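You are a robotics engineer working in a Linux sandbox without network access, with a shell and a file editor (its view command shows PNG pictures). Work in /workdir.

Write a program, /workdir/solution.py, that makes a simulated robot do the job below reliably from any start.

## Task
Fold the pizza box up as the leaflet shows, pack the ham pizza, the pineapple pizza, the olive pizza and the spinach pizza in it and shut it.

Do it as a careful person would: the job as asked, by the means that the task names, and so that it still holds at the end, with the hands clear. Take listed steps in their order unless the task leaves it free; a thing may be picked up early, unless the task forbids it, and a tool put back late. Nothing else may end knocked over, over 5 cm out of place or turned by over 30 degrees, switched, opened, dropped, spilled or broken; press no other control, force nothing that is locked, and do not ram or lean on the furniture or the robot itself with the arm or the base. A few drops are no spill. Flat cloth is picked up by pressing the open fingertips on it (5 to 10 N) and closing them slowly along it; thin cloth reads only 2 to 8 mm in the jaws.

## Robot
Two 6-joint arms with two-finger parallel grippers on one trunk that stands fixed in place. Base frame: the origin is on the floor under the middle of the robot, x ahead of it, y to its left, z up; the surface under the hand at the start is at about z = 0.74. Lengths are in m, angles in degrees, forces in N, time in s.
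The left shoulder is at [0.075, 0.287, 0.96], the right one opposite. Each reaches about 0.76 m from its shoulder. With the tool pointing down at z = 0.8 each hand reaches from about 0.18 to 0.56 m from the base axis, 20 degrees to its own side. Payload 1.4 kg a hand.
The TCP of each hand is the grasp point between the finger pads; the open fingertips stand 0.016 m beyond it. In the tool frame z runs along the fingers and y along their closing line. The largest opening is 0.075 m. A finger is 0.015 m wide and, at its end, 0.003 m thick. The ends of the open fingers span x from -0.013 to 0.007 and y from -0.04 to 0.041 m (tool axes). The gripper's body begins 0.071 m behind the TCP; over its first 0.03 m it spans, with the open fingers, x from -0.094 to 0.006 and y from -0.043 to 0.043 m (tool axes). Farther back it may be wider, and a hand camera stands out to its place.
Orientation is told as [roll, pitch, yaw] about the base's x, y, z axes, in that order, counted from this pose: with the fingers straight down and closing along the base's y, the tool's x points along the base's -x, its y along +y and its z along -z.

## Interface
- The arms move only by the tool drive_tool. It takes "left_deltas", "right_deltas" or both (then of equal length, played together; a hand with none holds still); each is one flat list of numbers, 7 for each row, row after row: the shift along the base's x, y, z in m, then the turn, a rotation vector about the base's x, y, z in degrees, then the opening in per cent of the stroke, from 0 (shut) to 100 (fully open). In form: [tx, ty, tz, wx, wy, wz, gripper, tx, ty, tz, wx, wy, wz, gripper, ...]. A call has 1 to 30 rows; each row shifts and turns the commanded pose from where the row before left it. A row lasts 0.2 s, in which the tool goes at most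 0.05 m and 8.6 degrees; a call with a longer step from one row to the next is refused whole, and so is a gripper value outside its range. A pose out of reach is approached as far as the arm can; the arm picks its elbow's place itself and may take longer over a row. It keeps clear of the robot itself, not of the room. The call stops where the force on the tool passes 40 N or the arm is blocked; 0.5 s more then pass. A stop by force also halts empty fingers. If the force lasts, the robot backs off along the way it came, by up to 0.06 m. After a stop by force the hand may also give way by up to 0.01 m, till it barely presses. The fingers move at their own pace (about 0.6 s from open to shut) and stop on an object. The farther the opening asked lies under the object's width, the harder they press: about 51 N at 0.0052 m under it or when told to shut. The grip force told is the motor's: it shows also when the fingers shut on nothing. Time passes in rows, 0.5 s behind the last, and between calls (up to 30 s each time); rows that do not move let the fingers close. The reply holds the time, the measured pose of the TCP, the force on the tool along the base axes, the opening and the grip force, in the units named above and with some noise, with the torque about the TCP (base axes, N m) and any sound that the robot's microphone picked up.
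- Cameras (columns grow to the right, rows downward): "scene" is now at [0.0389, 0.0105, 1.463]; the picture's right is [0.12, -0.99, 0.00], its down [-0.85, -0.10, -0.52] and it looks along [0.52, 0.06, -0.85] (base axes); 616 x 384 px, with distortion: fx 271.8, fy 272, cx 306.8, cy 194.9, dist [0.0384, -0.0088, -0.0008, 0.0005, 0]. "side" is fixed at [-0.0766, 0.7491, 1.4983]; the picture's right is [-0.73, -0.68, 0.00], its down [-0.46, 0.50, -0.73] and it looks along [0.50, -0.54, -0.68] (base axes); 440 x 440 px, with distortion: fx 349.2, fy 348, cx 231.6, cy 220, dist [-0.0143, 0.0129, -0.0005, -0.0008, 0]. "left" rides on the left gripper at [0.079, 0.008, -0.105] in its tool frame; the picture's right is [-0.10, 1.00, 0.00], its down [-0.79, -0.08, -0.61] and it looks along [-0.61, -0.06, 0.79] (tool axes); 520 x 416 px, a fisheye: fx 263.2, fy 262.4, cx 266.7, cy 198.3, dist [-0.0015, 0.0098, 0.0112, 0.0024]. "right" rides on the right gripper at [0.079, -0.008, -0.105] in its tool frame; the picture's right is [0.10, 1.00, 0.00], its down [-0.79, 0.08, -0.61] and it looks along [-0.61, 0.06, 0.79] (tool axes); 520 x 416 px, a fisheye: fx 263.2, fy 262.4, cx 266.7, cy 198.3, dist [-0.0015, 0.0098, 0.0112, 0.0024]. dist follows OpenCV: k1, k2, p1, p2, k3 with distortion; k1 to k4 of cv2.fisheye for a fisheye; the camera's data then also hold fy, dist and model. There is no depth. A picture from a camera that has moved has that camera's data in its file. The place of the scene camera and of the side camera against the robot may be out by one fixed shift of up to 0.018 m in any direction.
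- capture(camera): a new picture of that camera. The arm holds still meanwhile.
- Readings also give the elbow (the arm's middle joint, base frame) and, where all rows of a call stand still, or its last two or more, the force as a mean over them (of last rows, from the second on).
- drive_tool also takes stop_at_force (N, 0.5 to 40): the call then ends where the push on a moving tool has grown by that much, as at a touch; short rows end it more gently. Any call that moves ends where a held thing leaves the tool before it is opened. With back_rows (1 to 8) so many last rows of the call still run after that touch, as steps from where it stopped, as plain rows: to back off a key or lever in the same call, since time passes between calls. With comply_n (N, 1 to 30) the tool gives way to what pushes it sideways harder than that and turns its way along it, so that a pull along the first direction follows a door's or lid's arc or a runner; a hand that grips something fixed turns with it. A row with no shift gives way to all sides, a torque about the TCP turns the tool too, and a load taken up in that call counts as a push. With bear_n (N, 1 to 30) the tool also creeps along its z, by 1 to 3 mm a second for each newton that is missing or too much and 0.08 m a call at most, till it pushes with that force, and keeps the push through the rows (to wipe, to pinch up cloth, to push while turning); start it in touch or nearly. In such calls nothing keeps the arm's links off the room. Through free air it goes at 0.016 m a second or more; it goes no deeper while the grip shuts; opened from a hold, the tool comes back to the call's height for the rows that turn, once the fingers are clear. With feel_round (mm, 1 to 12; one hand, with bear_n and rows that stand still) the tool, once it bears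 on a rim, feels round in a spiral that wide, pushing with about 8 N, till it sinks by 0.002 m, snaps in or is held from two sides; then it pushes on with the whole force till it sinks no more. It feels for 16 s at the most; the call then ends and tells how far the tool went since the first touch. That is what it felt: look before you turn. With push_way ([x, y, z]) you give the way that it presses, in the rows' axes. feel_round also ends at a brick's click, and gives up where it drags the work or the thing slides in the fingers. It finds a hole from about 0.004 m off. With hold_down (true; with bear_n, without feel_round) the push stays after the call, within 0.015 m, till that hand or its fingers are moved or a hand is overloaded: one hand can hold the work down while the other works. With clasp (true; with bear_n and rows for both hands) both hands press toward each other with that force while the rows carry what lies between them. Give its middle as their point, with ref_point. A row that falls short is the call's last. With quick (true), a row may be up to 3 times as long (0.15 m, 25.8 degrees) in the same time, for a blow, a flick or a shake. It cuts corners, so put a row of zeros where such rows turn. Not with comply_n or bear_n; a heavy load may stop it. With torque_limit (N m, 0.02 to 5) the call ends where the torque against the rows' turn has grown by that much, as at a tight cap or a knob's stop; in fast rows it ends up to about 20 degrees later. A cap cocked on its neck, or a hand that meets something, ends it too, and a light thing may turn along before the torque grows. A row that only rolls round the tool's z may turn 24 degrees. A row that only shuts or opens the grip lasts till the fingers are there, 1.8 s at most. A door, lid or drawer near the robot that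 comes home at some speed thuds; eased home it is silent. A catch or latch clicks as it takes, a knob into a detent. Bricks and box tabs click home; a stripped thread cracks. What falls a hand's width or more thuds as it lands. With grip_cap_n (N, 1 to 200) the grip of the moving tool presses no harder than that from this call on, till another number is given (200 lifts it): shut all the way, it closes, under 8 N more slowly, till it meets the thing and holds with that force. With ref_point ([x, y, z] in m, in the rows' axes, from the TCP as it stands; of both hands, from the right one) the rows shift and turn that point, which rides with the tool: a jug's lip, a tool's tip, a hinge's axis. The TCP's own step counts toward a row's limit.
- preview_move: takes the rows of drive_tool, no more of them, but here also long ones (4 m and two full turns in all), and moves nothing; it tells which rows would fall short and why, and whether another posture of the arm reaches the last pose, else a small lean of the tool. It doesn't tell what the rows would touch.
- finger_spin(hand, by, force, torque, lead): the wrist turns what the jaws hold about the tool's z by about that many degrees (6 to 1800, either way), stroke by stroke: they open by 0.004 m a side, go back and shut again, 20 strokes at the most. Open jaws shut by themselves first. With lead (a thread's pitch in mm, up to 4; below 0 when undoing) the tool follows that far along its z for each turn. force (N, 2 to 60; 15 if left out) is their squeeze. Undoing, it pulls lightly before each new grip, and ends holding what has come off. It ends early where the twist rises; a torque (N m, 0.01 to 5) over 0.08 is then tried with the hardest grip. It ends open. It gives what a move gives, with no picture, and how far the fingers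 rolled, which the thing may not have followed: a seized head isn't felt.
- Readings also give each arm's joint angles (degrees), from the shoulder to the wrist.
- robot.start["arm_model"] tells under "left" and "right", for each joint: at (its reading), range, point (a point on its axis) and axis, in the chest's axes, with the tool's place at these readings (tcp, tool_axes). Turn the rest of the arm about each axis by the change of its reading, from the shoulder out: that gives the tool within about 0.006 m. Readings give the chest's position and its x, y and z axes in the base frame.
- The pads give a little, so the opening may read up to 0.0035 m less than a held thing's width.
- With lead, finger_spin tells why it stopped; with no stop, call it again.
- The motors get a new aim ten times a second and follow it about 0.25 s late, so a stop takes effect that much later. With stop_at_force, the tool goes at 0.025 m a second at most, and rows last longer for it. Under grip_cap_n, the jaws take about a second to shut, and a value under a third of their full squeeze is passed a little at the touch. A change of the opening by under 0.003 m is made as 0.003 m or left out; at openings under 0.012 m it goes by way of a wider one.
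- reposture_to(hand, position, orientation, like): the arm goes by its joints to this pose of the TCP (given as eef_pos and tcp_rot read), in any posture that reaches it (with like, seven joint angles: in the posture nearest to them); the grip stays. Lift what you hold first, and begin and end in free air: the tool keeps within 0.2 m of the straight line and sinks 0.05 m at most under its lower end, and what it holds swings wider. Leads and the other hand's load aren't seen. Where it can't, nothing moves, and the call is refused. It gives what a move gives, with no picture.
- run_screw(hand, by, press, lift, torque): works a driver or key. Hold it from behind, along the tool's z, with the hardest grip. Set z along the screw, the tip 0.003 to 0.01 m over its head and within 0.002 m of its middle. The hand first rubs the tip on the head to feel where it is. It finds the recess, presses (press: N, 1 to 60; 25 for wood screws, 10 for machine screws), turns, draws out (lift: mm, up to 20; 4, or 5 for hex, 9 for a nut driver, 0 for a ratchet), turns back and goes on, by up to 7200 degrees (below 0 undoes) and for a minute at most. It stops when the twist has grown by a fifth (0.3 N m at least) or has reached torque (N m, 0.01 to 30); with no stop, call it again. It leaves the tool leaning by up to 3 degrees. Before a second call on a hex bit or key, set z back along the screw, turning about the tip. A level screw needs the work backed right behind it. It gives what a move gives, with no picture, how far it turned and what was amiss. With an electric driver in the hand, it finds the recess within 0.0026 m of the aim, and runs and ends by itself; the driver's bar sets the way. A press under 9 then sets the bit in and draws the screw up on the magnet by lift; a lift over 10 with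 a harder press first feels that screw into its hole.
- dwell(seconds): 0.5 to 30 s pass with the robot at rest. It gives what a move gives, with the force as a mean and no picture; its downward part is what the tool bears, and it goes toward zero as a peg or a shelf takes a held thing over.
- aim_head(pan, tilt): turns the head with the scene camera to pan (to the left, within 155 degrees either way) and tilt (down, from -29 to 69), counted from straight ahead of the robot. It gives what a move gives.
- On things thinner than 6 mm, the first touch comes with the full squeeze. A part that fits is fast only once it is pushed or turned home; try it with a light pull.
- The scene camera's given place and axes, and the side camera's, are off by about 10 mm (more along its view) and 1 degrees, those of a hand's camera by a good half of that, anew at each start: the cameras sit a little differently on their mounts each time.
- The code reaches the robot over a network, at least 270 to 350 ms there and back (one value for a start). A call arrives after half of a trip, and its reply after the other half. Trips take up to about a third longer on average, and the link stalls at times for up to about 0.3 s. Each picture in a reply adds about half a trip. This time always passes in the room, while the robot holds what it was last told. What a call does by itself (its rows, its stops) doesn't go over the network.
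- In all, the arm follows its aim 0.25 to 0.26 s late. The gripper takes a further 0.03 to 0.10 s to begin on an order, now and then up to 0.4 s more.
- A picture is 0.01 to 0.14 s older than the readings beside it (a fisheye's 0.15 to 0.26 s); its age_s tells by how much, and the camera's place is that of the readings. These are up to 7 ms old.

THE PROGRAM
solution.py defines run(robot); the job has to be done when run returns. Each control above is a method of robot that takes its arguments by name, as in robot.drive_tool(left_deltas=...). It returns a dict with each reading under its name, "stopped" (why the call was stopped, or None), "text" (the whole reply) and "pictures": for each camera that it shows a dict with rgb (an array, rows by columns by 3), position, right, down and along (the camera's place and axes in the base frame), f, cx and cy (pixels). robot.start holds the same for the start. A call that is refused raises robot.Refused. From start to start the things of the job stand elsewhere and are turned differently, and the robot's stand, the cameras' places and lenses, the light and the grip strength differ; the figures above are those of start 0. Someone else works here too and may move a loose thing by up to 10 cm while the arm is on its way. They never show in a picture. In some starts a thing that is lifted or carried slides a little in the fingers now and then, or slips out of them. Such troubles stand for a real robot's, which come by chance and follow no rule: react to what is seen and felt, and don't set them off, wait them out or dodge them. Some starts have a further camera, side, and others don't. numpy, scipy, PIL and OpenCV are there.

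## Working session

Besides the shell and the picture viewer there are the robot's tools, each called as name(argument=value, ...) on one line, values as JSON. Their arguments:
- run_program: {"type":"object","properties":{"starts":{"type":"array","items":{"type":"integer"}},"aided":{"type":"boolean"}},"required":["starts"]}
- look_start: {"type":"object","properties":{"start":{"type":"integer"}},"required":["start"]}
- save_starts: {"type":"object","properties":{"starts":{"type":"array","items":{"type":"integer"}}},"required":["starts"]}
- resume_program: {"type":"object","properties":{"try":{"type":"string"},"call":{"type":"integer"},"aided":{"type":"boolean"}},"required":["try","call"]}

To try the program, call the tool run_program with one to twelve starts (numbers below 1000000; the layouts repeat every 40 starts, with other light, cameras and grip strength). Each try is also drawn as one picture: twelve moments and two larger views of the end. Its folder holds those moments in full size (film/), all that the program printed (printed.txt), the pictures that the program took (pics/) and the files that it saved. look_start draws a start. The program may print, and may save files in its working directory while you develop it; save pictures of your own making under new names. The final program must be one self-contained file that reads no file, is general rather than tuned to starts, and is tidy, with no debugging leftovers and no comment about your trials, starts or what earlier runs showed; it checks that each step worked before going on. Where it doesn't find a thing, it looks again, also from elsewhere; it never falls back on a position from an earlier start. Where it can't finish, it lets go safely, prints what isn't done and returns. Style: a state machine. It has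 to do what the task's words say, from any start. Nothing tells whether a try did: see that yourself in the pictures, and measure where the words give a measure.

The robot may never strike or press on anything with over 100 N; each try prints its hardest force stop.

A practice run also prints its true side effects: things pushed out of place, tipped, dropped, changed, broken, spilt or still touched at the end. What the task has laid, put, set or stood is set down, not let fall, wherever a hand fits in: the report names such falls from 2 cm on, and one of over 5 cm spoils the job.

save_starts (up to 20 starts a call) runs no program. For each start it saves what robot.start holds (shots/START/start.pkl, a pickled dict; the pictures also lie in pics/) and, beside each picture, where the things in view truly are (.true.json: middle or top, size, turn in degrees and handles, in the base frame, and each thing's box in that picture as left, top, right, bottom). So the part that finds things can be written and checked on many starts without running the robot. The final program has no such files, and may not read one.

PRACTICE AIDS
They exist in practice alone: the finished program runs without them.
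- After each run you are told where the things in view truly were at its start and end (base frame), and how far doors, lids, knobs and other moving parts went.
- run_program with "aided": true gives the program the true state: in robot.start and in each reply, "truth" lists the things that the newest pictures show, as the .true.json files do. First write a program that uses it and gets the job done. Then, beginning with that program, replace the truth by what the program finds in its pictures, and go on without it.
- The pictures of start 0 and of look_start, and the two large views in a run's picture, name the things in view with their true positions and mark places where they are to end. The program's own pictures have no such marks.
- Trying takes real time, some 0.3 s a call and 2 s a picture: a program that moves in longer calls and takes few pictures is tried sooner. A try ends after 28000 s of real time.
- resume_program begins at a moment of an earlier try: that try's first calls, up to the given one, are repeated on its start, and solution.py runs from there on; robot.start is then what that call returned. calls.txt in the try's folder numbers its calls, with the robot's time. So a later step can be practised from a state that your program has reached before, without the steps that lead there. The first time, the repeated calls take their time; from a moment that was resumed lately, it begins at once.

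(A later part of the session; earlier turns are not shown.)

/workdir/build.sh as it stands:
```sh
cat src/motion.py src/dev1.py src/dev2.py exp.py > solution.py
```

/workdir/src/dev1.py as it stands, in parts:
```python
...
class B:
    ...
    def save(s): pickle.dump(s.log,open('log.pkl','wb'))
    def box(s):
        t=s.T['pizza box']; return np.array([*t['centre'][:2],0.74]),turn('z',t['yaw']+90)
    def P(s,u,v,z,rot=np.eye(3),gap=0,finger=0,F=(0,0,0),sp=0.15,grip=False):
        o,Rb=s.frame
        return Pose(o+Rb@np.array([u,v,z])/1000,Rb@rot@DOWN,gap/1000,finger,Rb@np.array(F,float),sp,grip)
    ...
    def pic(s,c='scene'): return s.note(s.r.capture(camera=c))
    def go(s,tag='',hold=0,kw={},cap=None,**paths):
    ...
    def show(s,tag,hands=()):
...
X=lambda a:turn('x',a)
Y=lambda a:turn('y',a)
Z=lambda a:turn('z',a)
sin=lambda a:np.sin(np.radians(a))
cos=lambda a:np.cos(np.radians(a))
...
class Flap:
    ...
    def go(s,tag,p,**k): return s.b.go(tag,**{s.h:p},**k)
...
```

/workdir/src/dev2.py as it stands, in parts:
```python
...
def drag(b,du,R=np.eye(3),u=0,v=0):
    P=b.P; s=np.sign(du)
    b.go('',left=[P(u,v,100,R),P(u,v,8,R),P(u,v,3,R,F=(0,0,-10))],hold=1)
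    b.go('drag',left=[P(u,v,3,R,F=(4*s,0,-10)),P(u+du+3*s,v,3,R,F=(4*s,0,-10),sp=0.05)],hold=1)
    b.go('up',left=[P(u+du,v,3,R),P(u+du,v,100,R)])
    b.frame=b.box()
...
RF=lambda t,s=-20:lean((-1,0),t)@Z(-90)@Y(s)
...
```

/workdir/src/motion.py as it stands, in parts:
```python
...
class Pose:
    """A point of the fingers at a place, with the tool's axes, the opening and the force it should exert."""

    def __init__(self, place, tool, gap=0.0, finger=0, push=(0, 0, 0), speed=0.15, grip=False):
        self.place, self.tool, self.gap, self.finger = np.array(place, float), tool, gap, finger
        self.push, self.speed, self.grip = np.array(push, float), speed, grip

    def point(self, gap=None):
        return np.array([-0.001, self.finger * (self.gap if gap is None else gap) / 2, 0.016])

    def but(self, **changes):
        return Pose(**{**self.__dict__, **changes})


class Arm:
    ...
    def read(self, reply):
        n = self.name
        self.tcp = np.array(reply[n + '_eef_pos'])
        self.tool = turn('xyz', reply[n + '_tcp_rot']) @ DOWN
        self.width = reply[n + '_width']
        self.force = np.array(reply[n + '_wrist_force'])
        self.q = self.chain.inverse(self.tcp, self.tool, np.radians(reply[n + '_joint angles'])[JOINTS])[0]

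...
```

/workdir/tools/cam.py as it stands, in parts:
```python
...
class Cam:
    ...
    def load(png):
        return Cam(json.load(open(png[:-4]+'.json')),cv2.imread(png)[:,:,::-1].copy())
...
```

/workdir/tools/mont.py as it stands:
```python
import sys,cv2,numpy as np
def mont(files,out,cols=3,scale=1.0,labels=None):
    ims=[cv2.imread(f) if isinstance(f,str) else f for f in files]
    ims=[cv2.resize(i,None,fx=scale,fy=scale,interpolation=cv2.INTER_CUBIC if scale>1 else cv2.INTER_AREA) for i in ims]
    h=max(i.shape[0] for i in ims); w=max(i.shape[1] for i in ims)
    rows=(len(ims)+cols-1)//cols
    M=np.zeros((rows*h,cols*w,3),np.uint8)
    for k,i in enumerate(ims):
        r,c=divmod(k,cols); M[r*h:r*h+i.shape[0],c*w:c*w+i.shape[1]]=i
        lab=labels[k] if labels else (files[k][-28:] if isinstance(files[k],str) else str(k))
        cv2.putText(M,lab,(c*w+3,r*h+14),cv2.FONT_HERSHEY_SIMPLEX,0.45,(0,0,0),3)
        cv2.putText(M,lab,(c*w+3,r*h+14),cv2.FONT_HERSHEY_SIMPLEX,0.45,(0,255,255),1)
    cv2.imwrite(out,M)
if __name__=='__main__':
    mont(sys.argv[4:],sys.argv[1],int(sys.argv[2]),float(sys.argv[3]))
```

resume_program(try="047_start0", call=234, aided=true)

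```text
start 0: the program ran to its end; ended at 825 s after 14 calls; force stops 0; side effects: pizza box front is still touched; pizza box inner is still touched; pizza box roll is still touched; picture: runs/050_start0/film.png
truly, at the start (base frame, m): pizza box middle [0.373, 0.142, 0.741], turned -92.0 degrees; ham pizza middle [0.41, -0.065, 0.759], turned 70.0 degrees; pizza box inside top [0.374, 0.142, 0.743], turned -92.0 degrees; pineapple pizza middle [0.379, -0.15, 0.759], turned 140.0 degrees; olive pizza middle [0.494, -0.096, 0.759], turned -150.0 degrees; spinach pizza middle [0.463, -0.181, 0.759], turned -80.0 degrees; small beech board middle [0.437, -0.123, 0.745], turned 70.0 degrees; pizza box right front ear middle [0.254, 0.028, 0.741], turned to -0.0 degrees (shut 90.0, open 0.0); pizza box front wall middle [0.26, 0.146, 0.741], turned to -0.0 degrees (shut 90.0, open 0.0); pizza box wall top middle [0.232, 0.147, 0.741], turned to -0.0 degrees (shut 90.0, open 0.0); pizza box inner wall middle [0.205, 0.148, 0.741], turned to 0.0 degrees (shut 90.0, open 0.0); pizza box right side middle [0.369, 0.024, 0.741], turned to 0.0 degrees (shut 90.0, open 0.0); pizza box left front ear middle [0.262, 0.264, 0.741], turned to -0.0 degrees (shut 90.0, open 0.0); pizza box left side middle [0.376, 0.261, 0.741], turned to 0.0 degrees (shut 90.0, open 0.0); napkin middle [0.536, -0.398, 0.759], its own corners [[0.519, -0.476, 0.741], [0.457, -0.378, 0.741], [0.627, -0.301, 0.741], [0.66, -0.479, 0.741]], 32% lying open; pizza box right back ear middle [0.482, 0.021, 0.741], turned to 0.0 degrees (shut 90.0, open 0.0)
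truly, at the end (base frame, m): pizza box middle [0.437, 0.147, 0.742], turned -90.0 degrees; ham pizza middle [0.41, -0.067, 0.759], turned 70.0 degrees; pizza box inside top [0.438, 0.147, 0.743], turned -90.0 degrees; pineapple pizza middle [0.379, -0.151, 0.759], turned 140.0 degrees; olive pizza middle [0.494, -0.097, 0.759], turned -150.0 degrees; spinach pizza middle [0.464, -0.182, 0.759], turned -80.0 degrees; pizza box left front ear middle [0.351, 0.212, 0.766], turned to 90.1 degrees (shut 90.0, open 0.0); pizza box front wall middle [0.348, 0.147, 0.766], turned to 90.5 degrees (shut 90.0, open 0.0); pizza box inner wall middle [0.357, 0.147, 0.768], turned to 105.8 degrees (shut 90.0, open 0.0); pizza box wall top middle [0.351, 0.147, 0.791], turned to 68.7 degrees (shut 90.0, open 0.0); pizza box left side middle [0.437, 0.241, 0.766], turned to 89.5 degrees (shut 90.0, open 0.0); pizza box right side middle [0.437, 0.052, 0.766], turned to 88.8 degrees (shut 90.0, open 0.0); pizza box left back ear middle [0.521, 0.214, 0.766], turned to 93.5 degrees (shut 90.0, open 0.0); pizza box right back ear middle [0.521, 0.079, 0.766], turned to 92.4 degrees (shut 90.0, open 0.0); pizza box back wall middle [0.55, 0.147, 0.742], turned to -0.0 degrees (shut 90.0, open 0.0); small beech board middle [0.437, -0.124, 0.745], turned 70.0 degrees
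truly, parts that move: pizza box right front ear turns from 90 (shut) to 0 (open) degrees: -0 at the start, -0 to 90.1 on the way, 90 at the end; pizza box front wall turns from 90 (shut) to 0 (open) degrees: -0 at the start, -0 to 90.6 on the way, 90.5 at the end; pizza box wall top turns from 90 (shut) to 0 (open) degrees: -0 at the start, -0 to 68.7 on the way, 68.7 at the end; pizza box inner wall turns from 90 (shut) to 0 (open) degrees: 0 at the start, 0 to 124.5 on the way, 105.8 at the end; pizza box right side turns from 90 (shut) to 0 (open) degrees: 0 at the start, 0 to 89.4 on the way, 88.8 at the end; pizza box left front ear turns from 90 (shut) to 0 (open) degrees: -0 at the start, -0 to 90.1 on the way, 90.1 at the end; pizza box left side turns from 90 (shut) to 0 (open) degrees: 0 at the start, 0 to 89.5 on the way, 89.5 at the end; pizza box right back ear turns from 90 (shut) to 0 (open) degrees: 0 at the start, 0 to 92.5 on the way, 92.4 at the end
236 hold R[14 -44 0] e[-1 -4 -3] F[8 5 -19] M[2 6 1] w0/40 | 432 155 741 -1 fw=91 iw=122 lbe=94 lfe=90 ls=90 rbe=92 rfe=90 rs=89 wt=57 
237 loosen L[-80 0 8] e[6 0 -2] F[-6 4 -1] M[0 0 1] w22/1 | 432 155 741 -1 fw=89 iw=120 ls=89 wt=42 
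238 slide L[-82 45 3] e[4 -1 0] F[-2 2 -12] M[0 0 0] w22/0 | 433 157 741 -1 fw=90 iw=124 
240 park R[4 -330 198] e[5 2 -2] F[-9 -2 -2] M[-1 1 1] w0/39 | 433 157 741 -1  
241 close L[-83 45 3] e[2 -3 0] F[6 3 -14] M[-2 4 1] w15/14 | 433 157 741 -1 wt=46 
STOP stopped in row 5 (left hand): the held thing left the tool; the commanded pose is now the measured one []
242 pitch0 L[-85 43 2] e[0 0 0] F[0 0 -3] M[0 1 0] w13/0 | 433 157 741 -1 iw=122 ls=90 wt=53 
243 pitch10 L[-86 42 2] e[0 -6 -1] F[4 -2 -12] M[1 0 2] w13/0 | 434 157 741 -1 wt=52 
244 pitch15 L[-86 42 2] e[0 -6 -1] F[4 -3 -12] M[2 1 1] w13/0 | 434 157 741 -1  
245 pitch20 L[-86 42 4] e[-1 -6 1] F[5 -8 -16] M[19 2 4] w14/2 | 433 157 742 -1 iw=118 wt=57 
246 pitch25 L[-86 44 7] e[3 -15 4] F[5 -8 -20] M[25 1 3] w14/1 | 437 147 742 0 iw=106 wt=69
```

```bash
cd /workdir && python - <<'E'
s=open('src/motion.py').read()
s=s.replace("speed=0.15, grip=False):\n        self.place","speed=0.15, grip=False, spot=(-0.001, 0.016)):\n        self.spot = spot\n        self.place")
s=s.replace("return np.array([-0.001, self.finger * (self.gap if gap is None else gap) / 2, 0.016])","return np.array([self.spot[0], self.finger * (self.gap if gap is None else gap) / 2, self.spot[1]])")
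open('src/motion.py','w').write(s)
E
cat > exp.py <<'E'
def run(robot):
    b=B(robot,('050_start0',246)); b.frame=b.box(); P=b.P; R=RF; v=0
    b.strict=False
    a=b.L; spot=(-0.09,-0.071)
    p=a.tcp+a.tool@np.array([spot[0],0,spot[1]]); print('palm',1000*b.frame[1].T@(p-b.frame[0]))
    G=lambda F,gap=0.012:Pose(p,a.tool,gap,0,(0,0,-F),0.05,spot=spot)
    g={F:G(F) for F in (20,24,28,32,35)}
    a.want=G(20); a.want.gap=0.014
    for F in g:
        r=b.go('F%d'%F,left=g[F],hold=3)
    b.pic('left')
    b.go('off',left=[g[20].but(push=np.zeros(3)),g[20].but(push=np.zeros(3),gap=0.05)],hold=2)
    b.go('up',left=a.want.but(place=a.want.place+[0,0,0.08]))
    b.pic('left'); b.show('end')
    b.save()
E
sh build.sh
```

```text
(no output)
```

resume_program(try="050_start0", call=246, aided=true)

```text
start 0: the program ran to its end; ended at 842 s after 9 calls; force stops 0; side effects: pizza box front is still touched; pizza box roll is still touched; pizza box inner is still touched; picture: runs/051_start0/film.png
truly, at the start (base frame, m): pizza box middle [0.373, 0.142, 0.741], turned -92.0 degrees; ham pizza middle [0.41, -0.065, 0.759], turned 70.0 degrees; pizza box inside top [0.374, 0.142, 0.743], turned -92.0 degrees; pineapple pizza middle [0.379, -0.15, 0.759], turned 140.0 degrees; olive pizza middle [0.494, -0.096, 0.759], turned -150.0 degrees; spinach pizza middle [0.463, -0.181, 0.759], turned -80.0 degrees; small beech board middle [0.437, -0.123, 0.745], turned 70.0 degrees; pizza box right front ear middle [0.254, 0.028, 0.741], turned to -0.0 degrees (shut 90.0, open 0.0); pizza box front wall middle [0.26, 0.146, 0.741], turned to -0.0 degrees (shut 90.0, open 0.0); pizza box wall top middle [0.232, 0.147, 0.741], turned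 to -0.0 degrees (shut 90.0, open 0.0); pizza box inner wall middle [0.205, 0.148, 0.741], turned to 0.0 degrees (shut 90.0, open 0.0); pizza box right side middle [0.369, 0.024, 0.741], turned to 0.0 degrees (shut 90.0, open 0.0); pizza box left front ear middle [0.262, 0.264, 0.741], turned to -0.0 degrees (shut 90.0, open 0.0); pizza box left side middle [0.376, 0.261, 0.741], turned to 0.0 degrees (shut 90.0, open 0.0); napkin middle [0.536, -0.398, 0.759], its own corners [[0.519, -0.476, 0.741], [0.457, -0.378, 0.741], [0.627, -0.301, 0.741], [0.66, -0.479, 0.741]], 32% lying open; pizza box right back ear middle [0.482, 0.021, 0.741], turned to 0.0 degrees (shut 90.0, open 0.0)
truly, at the end (base frame, m): pizza box middle [0.444, 0.148, 0.786], turned -90.0 degrees; ham pizza middle [0.41, -0.067, 0.759], turned 70.0 degrees; pizza box inside top [0.446, 0.148, 0.787], turned -90.0 degrees; pineapple pizza middle [0.379, -0.151, 0.759], turned 140.0 degrees; olive pizza middle [0.494, -0.097, 0.759], turned -150.0 degrees; spinach pizza middle [0.464, -0.182, 0.759], turned -80.0 degrees; pizza box left front ear middle [0.362, 0.213, 0.825], turned to 88.4 degrees (shut 90.0, open 0.0); pizza box inner wall middle [0.355, 0.147, 0.85], turned to 82.5 degrees (shut 90.0, open 0.0); pizza box front wall middle [0.344, 0.147, 0.821], turned to 49.5 degrees (shut 90.0, open 0.0); pizza box wall top middle [0.332, 0.147, 0.845], turned to 35.1 degrees (shut 90.0, open 0.0); pizza box right front ear middle [0.362, 0.082, 0.824], turned to 86.1 degrees (shut 90.0, open 0.0); pizza box left side middle [0.448, 0.242, 0.81], turned to 89.1 degrees (shut 90.0, open 0.0); pizza box right side middle [0.448, 0.053, 0.809], turned to 88.7 degrees (shut 90.0, open 0.0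); pizza box left back ear middle [0.531, 0.216, 0.796], turned to 93.5 degrees (shut 90.0, open 0.0); pizza box right back ear middle [0.532, 0.081, 0.796], turned to 92.4 degrees (shut 90.0, open 0.0); small beech board middle [0.437, -0.124, 0.745], turned 70.0 degrees
truly, parts that move: pizza box right front ear turns from 90 (shut) to 0 (open) degrees: -0 at the start, -0 to 90.1 on the way, 86.1 at the end; pizza box front wall turns from 90 (shut) to 0 (open) degrees: -0 at the start, -0 to 90.6 on the way, 49.5 at the end; pizza box wall top turns from 90 (shut) to 0 (open) degrees: -0 at the start, -0 to 68.7 on the way, 35.1 at the end; pizza box inner wall turns from 90 (shut) to 0 (open) degrees: 0 at the start, 0 to 124.5 on the way, 82.5 at the end; pizza box right side turns from 90 (shut) to 0 (open) degrees: 0 at the start, 0 to 89.4 on the way, 88.7 at the end; pizza box left front ear turns from 90 (shut) to 0 (open) degrees: -0 at the start, -0 to 90.1 on the way, 88.4 at the end; pizza box left side turns from 90 (shut) to 0 (open) degrees: 0 at the start, 0 to 89.5 on the way, 89.1 at the end; pizza box right back ear turns from 90 (shut) to 0 (open) degrees: 0 at the start, 0 to 92.5 on the way, 92.4 at the end
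palm [-84.7036 -68.2134  60.2183]
STOP stopped in row 4 (left hand): the held thing left the tool; the commanded pose is now the measured one []
247 F20 L[-87 47 9] e[0 0 0] F[1 0 -2] M[7 3 2] w11/2 | 437 147 741 0 fw=90 iw=113 lbe=94 lfe=90 ls=90 rbe=92 rfe=90 rs=89 wt=65 
248 F24 L[-87 -67 58] e[-2 1 -3] F[3 -4 -27] M[32 2 2] w11/1 | 437 147 741 0 iw=110 ls=89 wt=69 
249 F28 L[-90 -65 55] e[-5 3 -6] F[1 -1 -30] M[34 1 1] w11/1 | 437 147 741 0  
250 F32 L[-90 -65 55] e[-5 3 -6] F[1 -2 -33] M[37 1 2] w11/0 | 437 147 741 0  
251 F35 L[-90 -65 54] e[-5 3 -6] F[-1 -2 -36] M[40 1 0] w11/1 | 437 147 741 0  
253 off L[-77 -68 64] e[6 0 4] F[-2 0 -7] M[9 -2 0] w50/0 | 435 146 744 0 bw=-2 fw=83 iw=85 lfe=89 rfe=89 wt=47 
254 up L[-89 -68 137] e[4 0 -3] F[0 -1 4] M[0 0 1] w50/0 | 445 147 785 0 fw=50 iw=83 lfe=88 rfe=86 wt=35 
255 end | 444 148 786 0 iw=82
```

```bash
cd /workdir && ls runs/051_start0/pics runs/050_start0/pics && python - <<'E'
import sys; sys.path.insert(0,'tools')
from mont import mont
import glob
mont(sorted(glob.glob('runs/051_start0/pics/*left.png'))[-2:],'tmp/m.png',2,1.6)
E
```

```text
runs/050_start0/pics:
302_left.json
302_left.png
303_scene.json
303_scene.png

runs/051_start0/pics:
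308_left.json
308_left.png
312_left.json
312_left.png
```

View /workdir/tmp/m.png

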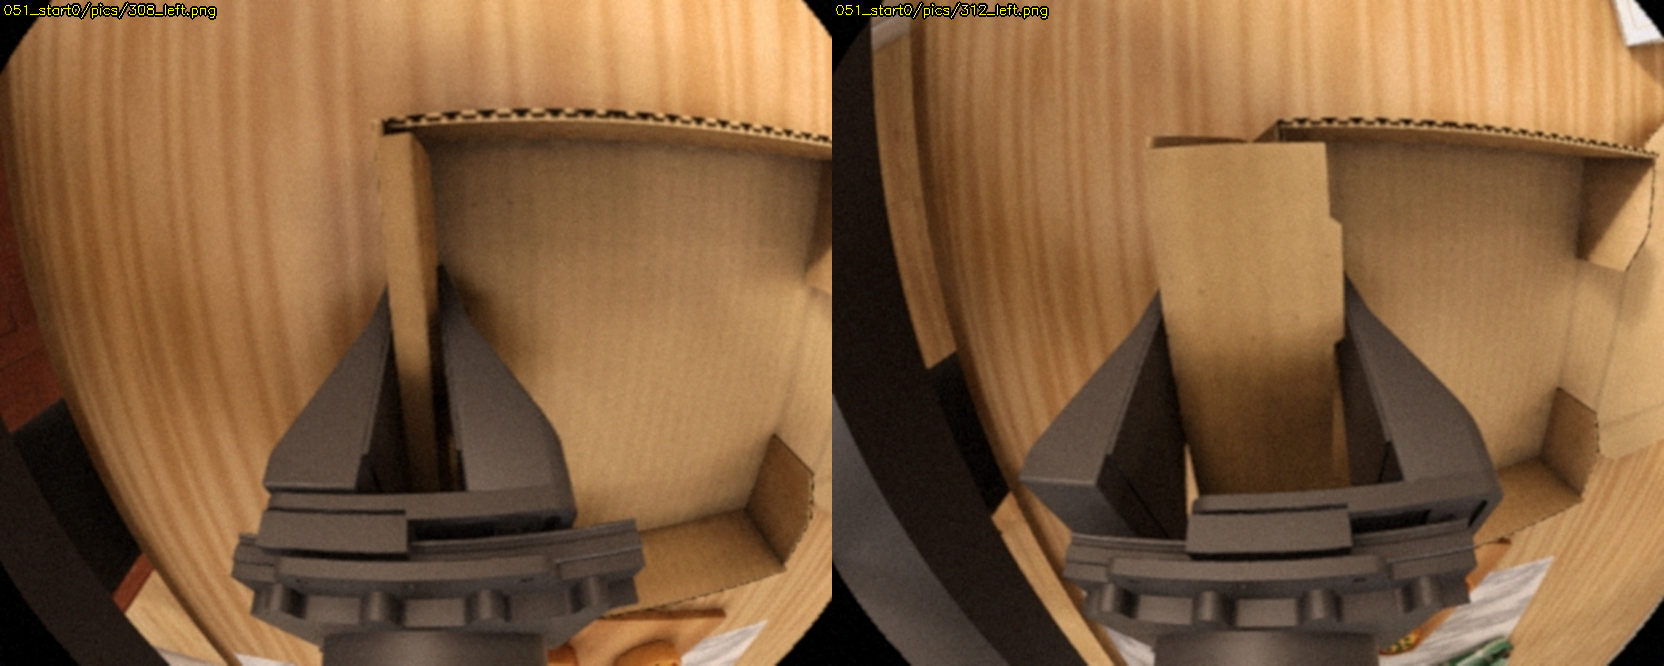

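```bash
cd /workdir && cat > tools/tab.py <<'E'
import sys,pickle,numpy as np
log=pickle.load(open('/workdir/runs/%s/log.pkl'%sys.argv[1],'rb'))
T={}
s=lambda a:np.sin(np.radians(a)); c=lambda a:np.cos(np.radians(a))
for i,(r,st) in enumerate(log):
    for t in r.get('truth',[]) or []: T[t['name'].replace('pizza box ','')]=t
    if i>=int(sys.argv[2]):
        fw,wt,iw=[T[n]['now'] for n in ('front wall','wall top','inner wall')]
        a=np.cumsum([fw,wt,iw]); L=np.array([48,7,48])
        print(i,fw,wt,iw,'tab u %.1f z %.1f'%(-89-L@c(a),1.5+L@s(a)),r.get('left_width'),[l for l in r['text'].split('\n') if 'sound' in l.lower() or 'click' in l.lower()])
print(T['inner wall'],T['wall top'],T['left front ear'],T['pizza box'],T['inside top'] if 'inside top' in T else '',sep='\n')
E
python tools/tab.py 051_start0 224; cat shots/0/pics/*scene*.true.json | python -c "
import json,sys
d=json.load(sys.stdin)
for t in (d if isinstance(d,list) else d.get('things',d)): print(t)" | cut -c1-330
```

```text
224 90.4 36.9 127.0 tab u -71.4 z 8.9 0.0147 []
225 90.5 46.5 124.6 tab u -76.4 z 6.8 0.015 []
226 90.6 57.6 121.7 tab u -82.5 z 5.2 0.0086 []
227 90.6 58.0 121.3 tab u -82.4 z 5.1 0.0083 []
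228 90.6 58.1 121.2 tab u -82.4 z 5.1 0.0083 []
229 90.6 58.1 121.2 tab u -82.4 z 5.1 None []
230 90.6 58.5 120.9 tab u -82.5 z 5.1 0.0083 []
231 90.5 51.0 122.9 tab u -78.4 z 6.1 0.0128 []
232 90.6 57.1 122.2 tab u -82.5 z 5.2 0.0083 []
233 90.5 49.0 123.5 tab u -77.4 z 6.4 0.0138 []
234 90.6 56.9 122.4 tab u -82.5 z 5.3 0.0083 []
235 90.6 57.2 122.1 tab u -82.5 z 5.2 0.0083 []
236 90.6 57.3 122.0 tab u -82.5 z 5.2 0.0083 []
237 89.4 41.7 119.5 tab u -69.0 z 9.5 0.0224 []
238 90.1 41.8 123.6 tab u -72.2 z 8.2 0.0221 []
239 90.1 41.8 123.5 tab u -72.1 z 8.3 0.0221 []
240 90.1 41.8 123.5 tab u -72.1 z 8.3 0.0221 []
241 90.5 45.8 124.5 tab u -75.8 z 7.0 0.0154 []
242 90.5 52.8 121.5 tab u -78.6 z 5.9 0.0134 []
243 90.5 52.3 121.9 tab u -78.6 z 5.9 0.0134 []
244 90.5 52.0 122.3 tab u -78.7 z 6.0 0.0134 []
245 90.5 57.2 117.9 tab u -79.0 z 5.4 0.0141 []
246 90.5 68.7 105.8 tab u -77.9 z 4.2 0.0138 []
247 90.5 64.9 112.7 tab u -80.6 z 4.4 0.0112 []
248 90.5 68.7 109.5 tab u -80.9 z 4.0 0.0112 []
249 90.5 68.7 109.5 tab u -80.9 z 4.0 0.0112 []
250 90.5 68.7 109.5 tab u -80.9 z 4.0 0.0112 []
251 90.5 68.7 109.5 tab u -80.9 z 4.0 0.0109 []
252 90.5 68.7 109.5 tab u -80.9 z 4.0 None []
253 82.7 47.3 85.1 tab u -51.3 z 26.9 0.0499 []
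254 49.5 35.1 82.6 tab u -74.0 z 55.6 0.0502 []
255 49.5 35.1 82.5 tab u -74.0 z 55.7 None []
{'name': 'pizza box inner wall', 'centre': [0.356, 0.147, 0.85], 'handles': [[0.371, 0.147, 0.851]], 'moves': 'turns', 'axis': [0.0, 1.0, 0.01], 'pivot': [0.332, 0.147, 0.849], 'now': 82.5, 'shut_open': [90.0, 0.0]}
{'name': 'pizza box wall top', 'centre': [0.332, 0.147, 0.845], 'moves': 'turns', 'axis': [0.0, 1.0, 0.01], 'pivot': [0.331, 0.147, 0.842], 'now': 35.1, 'shut_open': [90.0, 0.0]}
{'name': 'pizza box left front ear', 'centre': [0.362, 0.213, 0.825], 'handles': [[0.36, 0.19, 0.816]], 'moves': 'turns', 'axis': [0.17, 0.01, 0.99], 'pivot': [0.363, 0.242, 0.825], 'now': 88.4, 'shut_open': [90.0, 0.0]}
{'name': 'pizza box', 'centre': [0.444, 0.148, 0.786], 'size': [0.188, 0.178, 0.003], 'yaw': -90.0, 'tilt': 10, 'foot_top_z': [0.769, 0.803]}

{'name': 'pizza box', 'centre': [0.373, 0.142, 0.741], 'size': [0.188, 0.178, 0.003], 'yaw': -92.0, 'tilt': 0, 'foot_top_z': [0.74, 0.743], 'box': [229, 194, 306, 254]}
{'name': 'ham pizza', 'centre': [0.41, -0.065, 0.759], 'size': [0.052, 0.052, 0.018], 'yaw': 70.0, 'tilt': 0, 'foot_top_z': [0.75, 0.768], 'box': [336, 204, 355, 222]}
{'name': 'pizza box inside', 'top': [0.374, 0.142, 0.743], 'size': [0.161, 0.141], 'yaw': -92.0}
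{'name': 'pineapple pizza', 'centre': [0.379, -0.15, 0.759], 'size': [0.052, 0.052, 0.018], 'yaw': 140.0, 'tilt': 0, 'foot_top_z': [0.75, 0.768], 'box': [366, 217, 386, 236]}
{'name': 'olive pizza', 'centre': [0.494, -0.096, 0.759], 'size': [0.052, 0.052, 0.018], 'yaw': -150.0, 'tilt': 0, 'foot_top_z': [0.75, 0.768], 'box': [349, 181, 367, 198]}
{'name': 'spinach pizza', 'centre': [0.463, -0.181, 0.759], 'size': [0.052, 0.052, 0.018], 'yaw': -80.0, 'tilt': 0, 'foot_top_z': [0.75, 0.768], 'box': [377, 193, 396, 211]}
{'name': 'small beech board', 'centre': [0.437, -0.123, 0.745], 'size': [0.19, 0.19, 0.01], 'yaw': 70.0, 'tilt': 0, 'foot_top_z': [0.74, 0.75], 'box': [321, 172, 402, 253]}
{'name': 'pizza box right front ear', 'centre': [0.254, 0.028, 0.741], 'handles': [[0.232, 0.033, 0.741]], 'moves': 'turns', 'axis': [0.03, 1.0, 0.0], 'pivot': [0.283, 0.026, 0.741], 'now': -0.0, 'shut_open': [90.0, 0.0], 'box': [295, 252, 315, 277]}
{'name': 'pizza box front wall', 'centre': [0.26, 0.146, 0.741], 'moves': 'turns', 'axis': [0.03, 1.0, 0.0], 'pivot': [0.284, 0.145, 0.741], 'now': -0.0, 'shut_open': [90.0, 0.0], 'box': [223, 242, 297, 273]}
{'name': 'pizza box wall top', 'centre': [0.232, 0.147, 0.741], 'moves': 'turns', 'axis': [0.03, 1.0, 0.0], 'pivot': [0.236, 0.147, 0.741], 'now': -0.0, 'shut_open': [90.0, 0.0], 'box': [224, 259, 292, 274]}
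{'name': 'pizza box inner wall', 'centre': [0.205, 0.148, 0.741], 'handles': [[0.19, 0.148, 0.741]], 'moves': 'turns', 'axis': [0.03, 1.0, 0.0], 'pivot': [0.229, 0.147, 0.741], 'now': 0.0, 'shut_open': [90.0, 0.0], 'box': [219, 262, 292, 290]}
{'name': 'pizza box right side', 'centre': [0.369, 0.024, 0.741], 'moves': 'turns', 'axis': [-1.0, 0.03, 0.0], 'pivot': [0.37, 0.048, 0.741], 'now': 0.0, 'shut_open': [90.0, 0.0], 'box': [298, 197, 324, 255]}
{'name': 'pizza box left front ear', 'centre': [0.262, 0.264, 0.741], 'handles': [[0.239, 0.255, 0.741]], 'moves': 'turns', 'axis': [0.03, 1.0, 0.0], 'pivot': [0.291, 0.264, 0.741], 'now': -0.0, 'shut_open': [90.0, 0.0], 'box': [208, 238, 229, 262]}
{'name': 'pizza box left side', 'centre': [0.376, 0.261, 0.741], 'moves': 'turns', 'axis': [1.0, -0.03, 0.0], 'pivot': [0.376, 0.236, 0.741], 'now': 0.0, 'shut_open': [90.0, 0.0], 'box': [213, 193, 241, 241]}
{'name': 'napkin', 'centre': [0.536, -0.398, 0.759], 'corners': [[0.454, -0.36, 0.762], [0.455, -0.478, 0.741], [0.66, -0.479, 0.741], [0.617, -0.27, 0.741]], 'top_z': 0.804, 'own_corners': [[0.519, -0.476, 0.741], [0.457, -0.378, 0.741], [0.627, -0.301, 0.741], [0.66, -0.479, 0.741]], 'lies_open': 0.32, 'box': [418, 161, 497, 2
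{'name': 'pizza box right back ear', 'centre': [0.482, 0.021, 0.741], 'handles': [[0.502, 0.025, 0.741]], 'moves': 'turns', 'axis': [-0.03, -1.0, 0.0], 'pivot': [0.455, 0.021, 0.741], 'now': 0.0, 'shut_open': [90.0, 0.0], 'box': [310, 182, 325, 200]}
```

```bash
cd /workdir && cat > exp.py <<'E'
def run(robot):
    b=B(robot,('051_start0',251)); b.frame=b.box(); P=b.P; R=RF; v=0
    b.strict=False
    a=b.L; w=a.want
    w=w.but(place=w.place+[0.002,0,-0.004])
    G=lambda F,gap=0.012,**k:w.but(push=np.array([2,0,-F]),gap=gap,**k)
    for cap in (5,10,20,200):
        b.go('cap%d'%cap,left=G(32,grip=True),hold=6,cap=cap)
    b.go('F15',left=G(15,grip=True),hold=3)
    b.go('F5',left=G(5,grip=True),hold=3)
    for F in (20,28,35):
        b.go('F%d'%F,left=G(F,grip=True),hold=3)
    b.go('cap8',left=G(35,grip=True),hold=6,cap=8)
    b.go('cap3',left=G(35,grip=True),hold=6,cap=3)
    b.pic('left')
    b.save()
E
sh build.sh
```

```text
(no output)
```

resume_program(try="051_start0", call=251, aided=true)

```text
start 0: the program ran to its end; ended at 860 s after 12 calls; force stops 0; side effects: pizza box front is still touched; pizza box inner is still touched; pizza box roll is still touched; picture: runs/052_start0/film.png
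truly, at the start (base frame, m): pizza box middle [0.373, 0.142, 0.741], turned -92.0 degrees; ham pizza middle [0.41, -0.065, 0.759], turned 70.0 degrees; pizza box inside top [0.374, 0.142, 0.743], turned -92.0 degrees; pineapple pizza middle [0.379, -0.15, 0.759], turned 140.0 degrees; olive pizza middle [0.494, -0.096, 0.759], turned -150.0 degrees; spinach pizza middle [0.463, -0.181, 0.759], turned -80.0 degrees; small beech board middle [0.437, -0.123, 0.745], turned 70.0 degrees; pizza box right front ear middle [0.254, 0.028, 0.741], turned to -0.0 degrees (shut 90.0, open 0.0); pizza box front wall middle [0.26, 0.146, 0.741], turned to -0.0 degrees (shut 90.0, open 0.0); pizza box wall top middle [0.232, 0.147, 0.741], turned to -0.0 degrees (shut 90.0, open 0.0); pizza box inner wall middle [0.205, 0.148, 0.741], turned to 0.0 degrees (shut 90.0, open 0.0); pizza box right side middle [0.369, 0.024, 0.741], turned to 0.0 degrees (shut 90.0, open 0.0); pizza box left front ear middle [0.262, 0.264, 0.741], turned to -0.0 degrees (shut 90.0, open 0.0); pizza box left side middle [0.376, 0.261, 0.741], turned to 0.0 degrees (shut 90.0, open 0.0); napkin middle [0.536, -0.398, 0.759], its own corners [[0.519, -0.476, 0.741], [0.457, -0.378, 0.741], [0.627, -0.301, 0.741], [0.66, -0.479, 0.741]], 32% lying open; pizza box right back ear middle [0.482, 0.021, 0.741], turned to 0.0 degrees (shut 90.0, open 0.0)
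truly, at the end (base frame, m): pizza box middle [0.438, 0.146, 0.742], turned -90.0 degrees; ham pizza middle [0.41, -0.067, 0.759], turned 70.0 degrees; pizza box inside top [0.44, 0.146, 0.743], turned -90.0 degrees; pineapple pizza middle [0.379, -0.151, 0.759], turned 140.0 degrees; olive pizza middle [0.494, -0.097, 0.759], turned -150.0 degrees; spinach pizza middle [0.464, -0.182, 0.759], turned -80.0 degrees; pizza box left front ear middle [0.353, 0.211, 0.766], turned to 90.0 degrees (shut 90.0, open 0.0); pizza box front wall middle [0.349, 0.146, 0.766], turned to 90.5 degrees (shut 90.0, open 0.0); pizza box inner wall middle [0.356, 0.146, 0.766], turned to 94.2 degrees (shut 90.0, open 0.0); pizza box wall top middle [0.353, 0.146, 0.79], turned to 86.3 degrees (shut 90.0, open 0.0); pizza box left side middle [0.438, 0.241, 0.766], turned to 89.4 degrees (shut 90.0, open 0.0); pizza box right side middle [0.438, 0.052, 0.766], turned to 89.1 degrees (shut 90.0, open 0.0); pizza box left back ear middle [0.522, 0.213, 0.766], turned to 93.5 degrees (shut 90.0, open 0.0); pizza box right back ear middle [0.523, 0.079, 0.766], turned to 92.4 degrees (shut 90.0, open 0.0); pizza box back wall middle [0.551, 0.146, 0.742], turned to -0.0 degrees (shut 90.0, open 0.0); small beech board middle [0.437, -0.124, 0.745], turned 70.0 degrees
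truly, parts that move: pizza box right front ear turns from 90 (shut) to 0 (open) degrees: -0 at the start, -0 to -0 on the way, -0 at the end; pizza box front wall turns from 90 (shut) to 0 (open) degrees: -0 at the start, -0 to 90.5 on the way, 90.5 at the end; pizza box wall top turns from 90 (shut) to 0 (open) degrees: -0 at the start, -0 to 86.3 on the way, 86.3 at the end; pizza box inner wall turns from 90 (shut) to 0 (open) degrees: 0 at the start, 0 to 112.7 on the way, 94.2 at the end; pizza box right side turns from 90 (shut) to 0 (open) degrees: 0 at the start, 0 to 89.1 on the way, 89.1 at the end; pizza box left front ear turns from 90 (shut) to 0 (open) degrees: -0 at the start, -0 to 90.1 on the way, 90 at the end; pizza box left side turns from 90 (shut) to 0 (open) degrees: 0 at the start, 0 to 89.5 on the way, 89.4 at the end; pizza box right back ear turns from 90 (shut) to 0 (open) degrees: 0 at the start, 0 to 92.4 on the way, 92.4 at the end
252 cap5 L[-87 -64 53] e[-4 4 -3] F[5 -2 -34] M[37 2 2] w10/7 | 437 147 741 0 fw=90 iw=100 lbe=94 lfe=90 ls=89 rbe=92 rfe=90 rs=89 wt=81 ['heard: click, click']
253 cap10 L[-87 -64 53] e[-4 4 -3] F[4 -3 -33] M[38 2 2] w10/7 | 437 147 741 0 iw=99 
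254 cap20 L[-87 -64 53] e[-4 4 -3] F[5 -2 -35] M[38 3 3] w9/18 | 437 147 741 0 wt=82 
255 cap200 L[-88 -64 53] e[-5 4 -3] F[5 -3 -34] M[39 3 3] w9/51 | 437 147 741 0  
256 F15 L[-85 -66 59] e[-1 2 2] F[5 0 -20] M[27 2 4] w9/51 | 438 147 742 0  
257 F5 L[-84 -66 60] e[0 2 3] F[2 -1 -12] M[17 1 4] w9/51 | 438 146 742 0  
258 F20 L[-85 -65 58] e[-1 2 2] F[7 -4 -26] M[31 3 4] w9/51 | 438 146 742 0  
259 F28 L[-87 -64 54] e[-3 3 -2] F[4 0 -29] M[33 1 3] w9/51 | 438 146 741 0  
260 F35 L[-89 -63 53] e[-5 4 -3] F[5 -2 -36] M[39 1 2] w9/51 | 438 146 741 0  
261 cap8 L[-88 -63 53] e[-4 4 -3] F[4 0 -37] M[38 0 1] w9/11 | 438 146 742 0 iw=98 
262 cap3 L[-88 -63 52] e[-4 4 -4] F[5 -2 -36] M[39 0 1] w10/7 | 438 146 742 0 iw=96 wt=85
```

```bash
cd /workdir && python tools/tab.py 052_start0 250 | head -16
```

```text
250 90.5 68.7 109.5 tab u -80.9 z 4.0 0.0112 []
251 90.5 68.7 109.5 tab u -80.9 z 4.0 0.0109 []
252 90.5 80.9 99.6 tab u -82.5 z 2.6 0.0096 ['heard: click, click']
253 90.5 81.3 99.2 tab u -82.5 z 2.5 0.0096 []
254 90.5 81.5 99.0 tab u -82.5 z 2.5 0.009 []
255 90.4 81.7 98.9 tab u -82.6 z 2.5 0.0086 []
256 90.5 81.8 98.8 tab u -82.6 z 2.4 0.0086 []
257 90.4 81.8 98.8 tab u -82.6 z 2.5 0.0086 []
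258 90.4 81.8 98.8 tab u -82.6 z 2.5 0.0086 []
259 90.4 81.8 98.8 tab u -82.6 z 2.5 0.0086 []
260 90.4 81.8 98.8 tab u -82.6 z 2.5 0.0086 []
261 90.5 82.0 98.5 tab u -82.5 z 2.4 0.0093 []
262 90.5 84.9 95.6 tab u -82.4 z 2.1 0.0096 []
263 90.5 85.7 94.9 tab u -82.5 z 2.0 None []
{'name': 'pizza box inner wall', 'centre': [0.356, 0.146, 0.766], 'handles': [[0.356, 0.146, 0.751]], 'moves': 'turns', 'axis': [0.0, 1.0, 0.0], 'pivot': [0.356, 0.146, 0.79], 'now': 94.9, 'shut_open': [90.0, 0.0]}
{'name': 'pizza box wall top', 'centre': [0.353, 0.146, 0.79], 'moves': 'turns', 'axis': [0.0, 1.0, 0.0], 'pivot': [0.349, 0.146, 0.789], 'now': 85.7, 'shut_open': [90.0, 0.0]}
```

```bash
cd /workdir
ls tmp | head -60; ls runs/010_start1/pics
```

```text
m.png
m2.png
000_left.json
000_left.png
000_right.json
000_right.png
000_scene.json
000_scene.png
000_side.json
000_side.png
002_scene.json
002_scene.png
009_left.json
009_left.png
010_right.json
010_right.png
026_left.json
026_left.png
027_right.json
027_right.png
044_left.json
044_left.png
045_right.json
045_right.png
061_left.json
061_left.png
062_right.json
062_right.png
```

```bash
cd /workdir && cat > exp.py <<'E'
def run(robot):
    b=B(robot,('052_start0',263)); b.frame=b.box(); P=b.P; R=RF; v=0
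    b.strict=False
    a=b.L; w=a.want
    a.want.gap=0.01
    b.go('off',left=[w.but(push=np.zeros(3),grip=False,gap=0.01),w.but(push=np.zeros(3),grip=False,gap=0.04)],hold=2,cap=200)
    b.go('up',left=a.want.but(place=a.want.place+[0,0,0.1],speed=0.15))
    b.pic('left'); b.show('free')
    b.frame=b.box()
    b.go('look',left=P(100,60,200,Y(-45)@X(20),75),hold=2); b.pic('left')
    b.go('look',left=P(90,150,120,Z(35)@Y(-70),75),hold=2); b.pic('left')
    b.go('back',left=P(0,0,120),hold=1)
    drag(b,-195)
    b.go('look',left=P(200,0,170,Y(-10),75),hold=2); b.pic('left')
    b.go('away',left=P(50,300,240),hold=2); b.pic(); b.show('end')
    b.save()
E
sh build.sh
```

```text
(no output)
```

resume_program(try="052_start0", call=263, aided=true)

```text
start 0: the program ran to its end; ended at 896 s after 15 calls; force stops 0; side effects: none; picture: runs/053_start0/film.png
truly, at the start (base frame, m): pizza box middle [0.373, 0.142, 0.741], turned -92.0 degrees; ham pizza middle [0.41, -0.065, 0.759], turned 70.0 degrees; pizza box inside top [0.374, 0.142, 0.743], turned -92.0 degrees; pineapple pizza middle [0.379, -0.15, 0.759], turned 140.0 degrees; olive pizza middle [0.494, -0.096, 0.759], turned -150.0 degrees; spinach pizza middle [0.463, -0.181, 0.759], turned -80.0 degrees; small beech board middle [0.437, -0.123, 0.745], turned 70.0 degrees; pizza box right front ear middle [0.254, 0.028, 0.741], turned to -0.0 degrees (shut 90.0, open 0.0); pizza box front wall middle [0.26, 0.146, 0.741], turned to -0.0 degrees (shut 90.0, open 0.0); pizza box wall top middle [0.232, 0.147, 0.741], turned to -0.0 degrees (shut 90.0, open 0.0); pizza box inner wall middle [0.205, 0.148, 0.741], turned to 0.0 degrees (shut 90.0, open 0.0); pizza box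 right side middle [0.369, 0.024, 0.741], turned to 0.0 degrees (shut 90.0, open 0.0); pizza box left front ear middle [0.262, 0.264, 0.741], turned to -0.0 degrees (shut 90.0, open 0.0); pizza box left side middle [0.376, 0.261, 0.741], turned to 0.0 degrees (shut 90.0, open 0.0); napkin middle [0.536, -0.398, 0.759], its own corners [[0.519, -0.476, 0.741], [0.457, -0.378, 0.741], [0.627, -0.301, 0.741], [0.66, -0.479, 0.741]], 32% lying open; pizza box right back ear middle [0.482, 0.021, 0.741], turned to 0.0 degrees (shut 90.0, open 0.0)
truly, at the end (base frame, m): pizza box middle [0.303, 0.137, 0.741], turned -90.0 degrees; ham pizza middle [0.41, -0.067, 0.759], turned 70.0 degrees; pizza box inside top [0.305, 0.137, 0.743], turned -90.0 degrees; pineapple pizza middle [0.379, -0.151, 0.759], turned 140.0 degrees; olive pizza middle [0.494, -0.097, 0.759], turned -150.0 degrees; spinach pizza middle [0.464, -0.182, 0.759], turned -80.0 degrees; small beech board middle [0.437, -0.124, 0.745], turned 70.0 degrees; pizza box right lid wing middle [0.527, 0.028, 0.742], turned to 0.1 degrees (shut 90.0, open 0.0); pizza box right back ear middle [0.387, 0.069, 0.766], turned to 92.3 degrees (shut 90.0, open 0.0); pizza box left side middle [0.304, 0.232, 0.766], turned to 89.3 degrees (shut 90.0, open 0.0); pizza box right side middle [0.303, 0.043, 0.766], turned to 89.3 degrees (shut 90.0, open 0.0); napkin middle [0.536, -0.398, 0.759], its own corners [[0.519, -0.476, 0.741], [0.457, -0.378, 0.741], [0.627, -0.301, 0.741], [0.66, -0.479, 0.741]], 32% lying open; pizza box left back ear middle [0.388, 0.204, 0.766], turned to 93.4 degrees (shut 90.0, open 0.0); box leaflet middle [0.638, 0.548, 0.873], turned -75.0 degrees; pizza box left lid wing middle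 [0.528, 0.244, 0.742], turned to 0.2 degrees (shut 90.0, open 0.0); pizza box right front ear middle [0.217, 0.073, 0.766], turned to 89.6 degrees (shut 90.0, open 0.0)
truly, parts that move: pizza box right front ear turns from 90 (shut) to 0 (open) degrees: -0 at the start, -0 to 89.6 on the way, 89.6 at the end; pizza box front wall turns from 90 (shut) to 0 (open) degrees: -0 at the start, -0 to 90.5 on the way, 89.4 at the end; pizza box wall top turns from 90 (shut) to 0 (open) degrees: -0 at the start, -0 to 88.4 on the way, 88.3 at the end; pizza box inner wall turns from 90 (shut) to 0 (open) degrees: 0 at the start, 0 to 109.5 on the way, 90.8 at the end; pizza box right side turns from 90 (shut) to 0 (open) degrees: 0 at the start, 0 to 89.3 on the way, 89.3 at the end; pizza box left front ear turns from 90 (shut) to 0 (open) degrees: -0 at the start, -0 to 90 on the way, 89.6 at the end; pizza box left side turns from 90 (shut) to 0 (open) degrees: 0 at the start, 0 to 89.4 on the way, 89.3 at the end; pizza box right back ear turns from 90 (shut) to 0 (open) degrees: 0 at the start, 0 to 92.4 on the way, 92.3 at the end
264 off L[-70 -66 60] e[7 -2 4] F[1 -1 -4] M[4 -1 -1] w40/0 | 433 142 742 -1 fw=89 iw=91 lbe=93 lfe=90 ls=89 rbe=92 rfe=90 rs=89 wt=88 
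265 up L[-75 -64 155] e[5 1 -2] F[1 -1 2] M[1 1 0] w40/0 | 436 142 741 -1  
266 free | 436 142 741 -1  
267 look L[99 60 198] e[-1 0 -2] F[8 -2 1] M[0 -2 1] w75/0 | 436 142 741 -1  
269 look L[87 150 113] e[-3 0 -7] F[1 0 -3] M[0 -2 1] w75/0 | 436 142 741 -1  
271 back L[3 2 118] e[3 2 -2] F[10 -4 1] M[-1 1 -1] w0/39 | 436 142 741 -1  
273 drag L[-63 8 4] e[2 0 1] F[-8 0 -10] M[0 0 1] w0/39 | 303 137 741 0  
274 up L[-56 6 99] e[6 -3 -1] F[0 0 3] M[0 1 -1] w0/39 | 303 137 741 0  
275 look L[200 -1 171] e[0 -1 1] F[14 -4 4] M[1 0 -1] w75/0 | 303 137 741 0  
277 away L[52 302 237] e[2 2 -3] F[5 3 4] M[0 0 0] w0/39 | 303 137 741 0  
278 end | 303 137 741 0
```

```bash
cd /workdir && ls runs/053_start0/pics && python - <<'E'
import sys; sys.path.insert(0,'tools')
from mont import mont
import glob
f=sorted(glob.glob('runs/053_start0/pics/*.png'))
mont(f[-4:],'tmp/m.png',2,1.6)
E
```

```text
323_left.json
323_left.png
326_left.json
326_left.png
328_left.json
328_left.png
330_left.json
330_left.png
337_left.json
337_left.png
339_scene.json
339_scene.png
```

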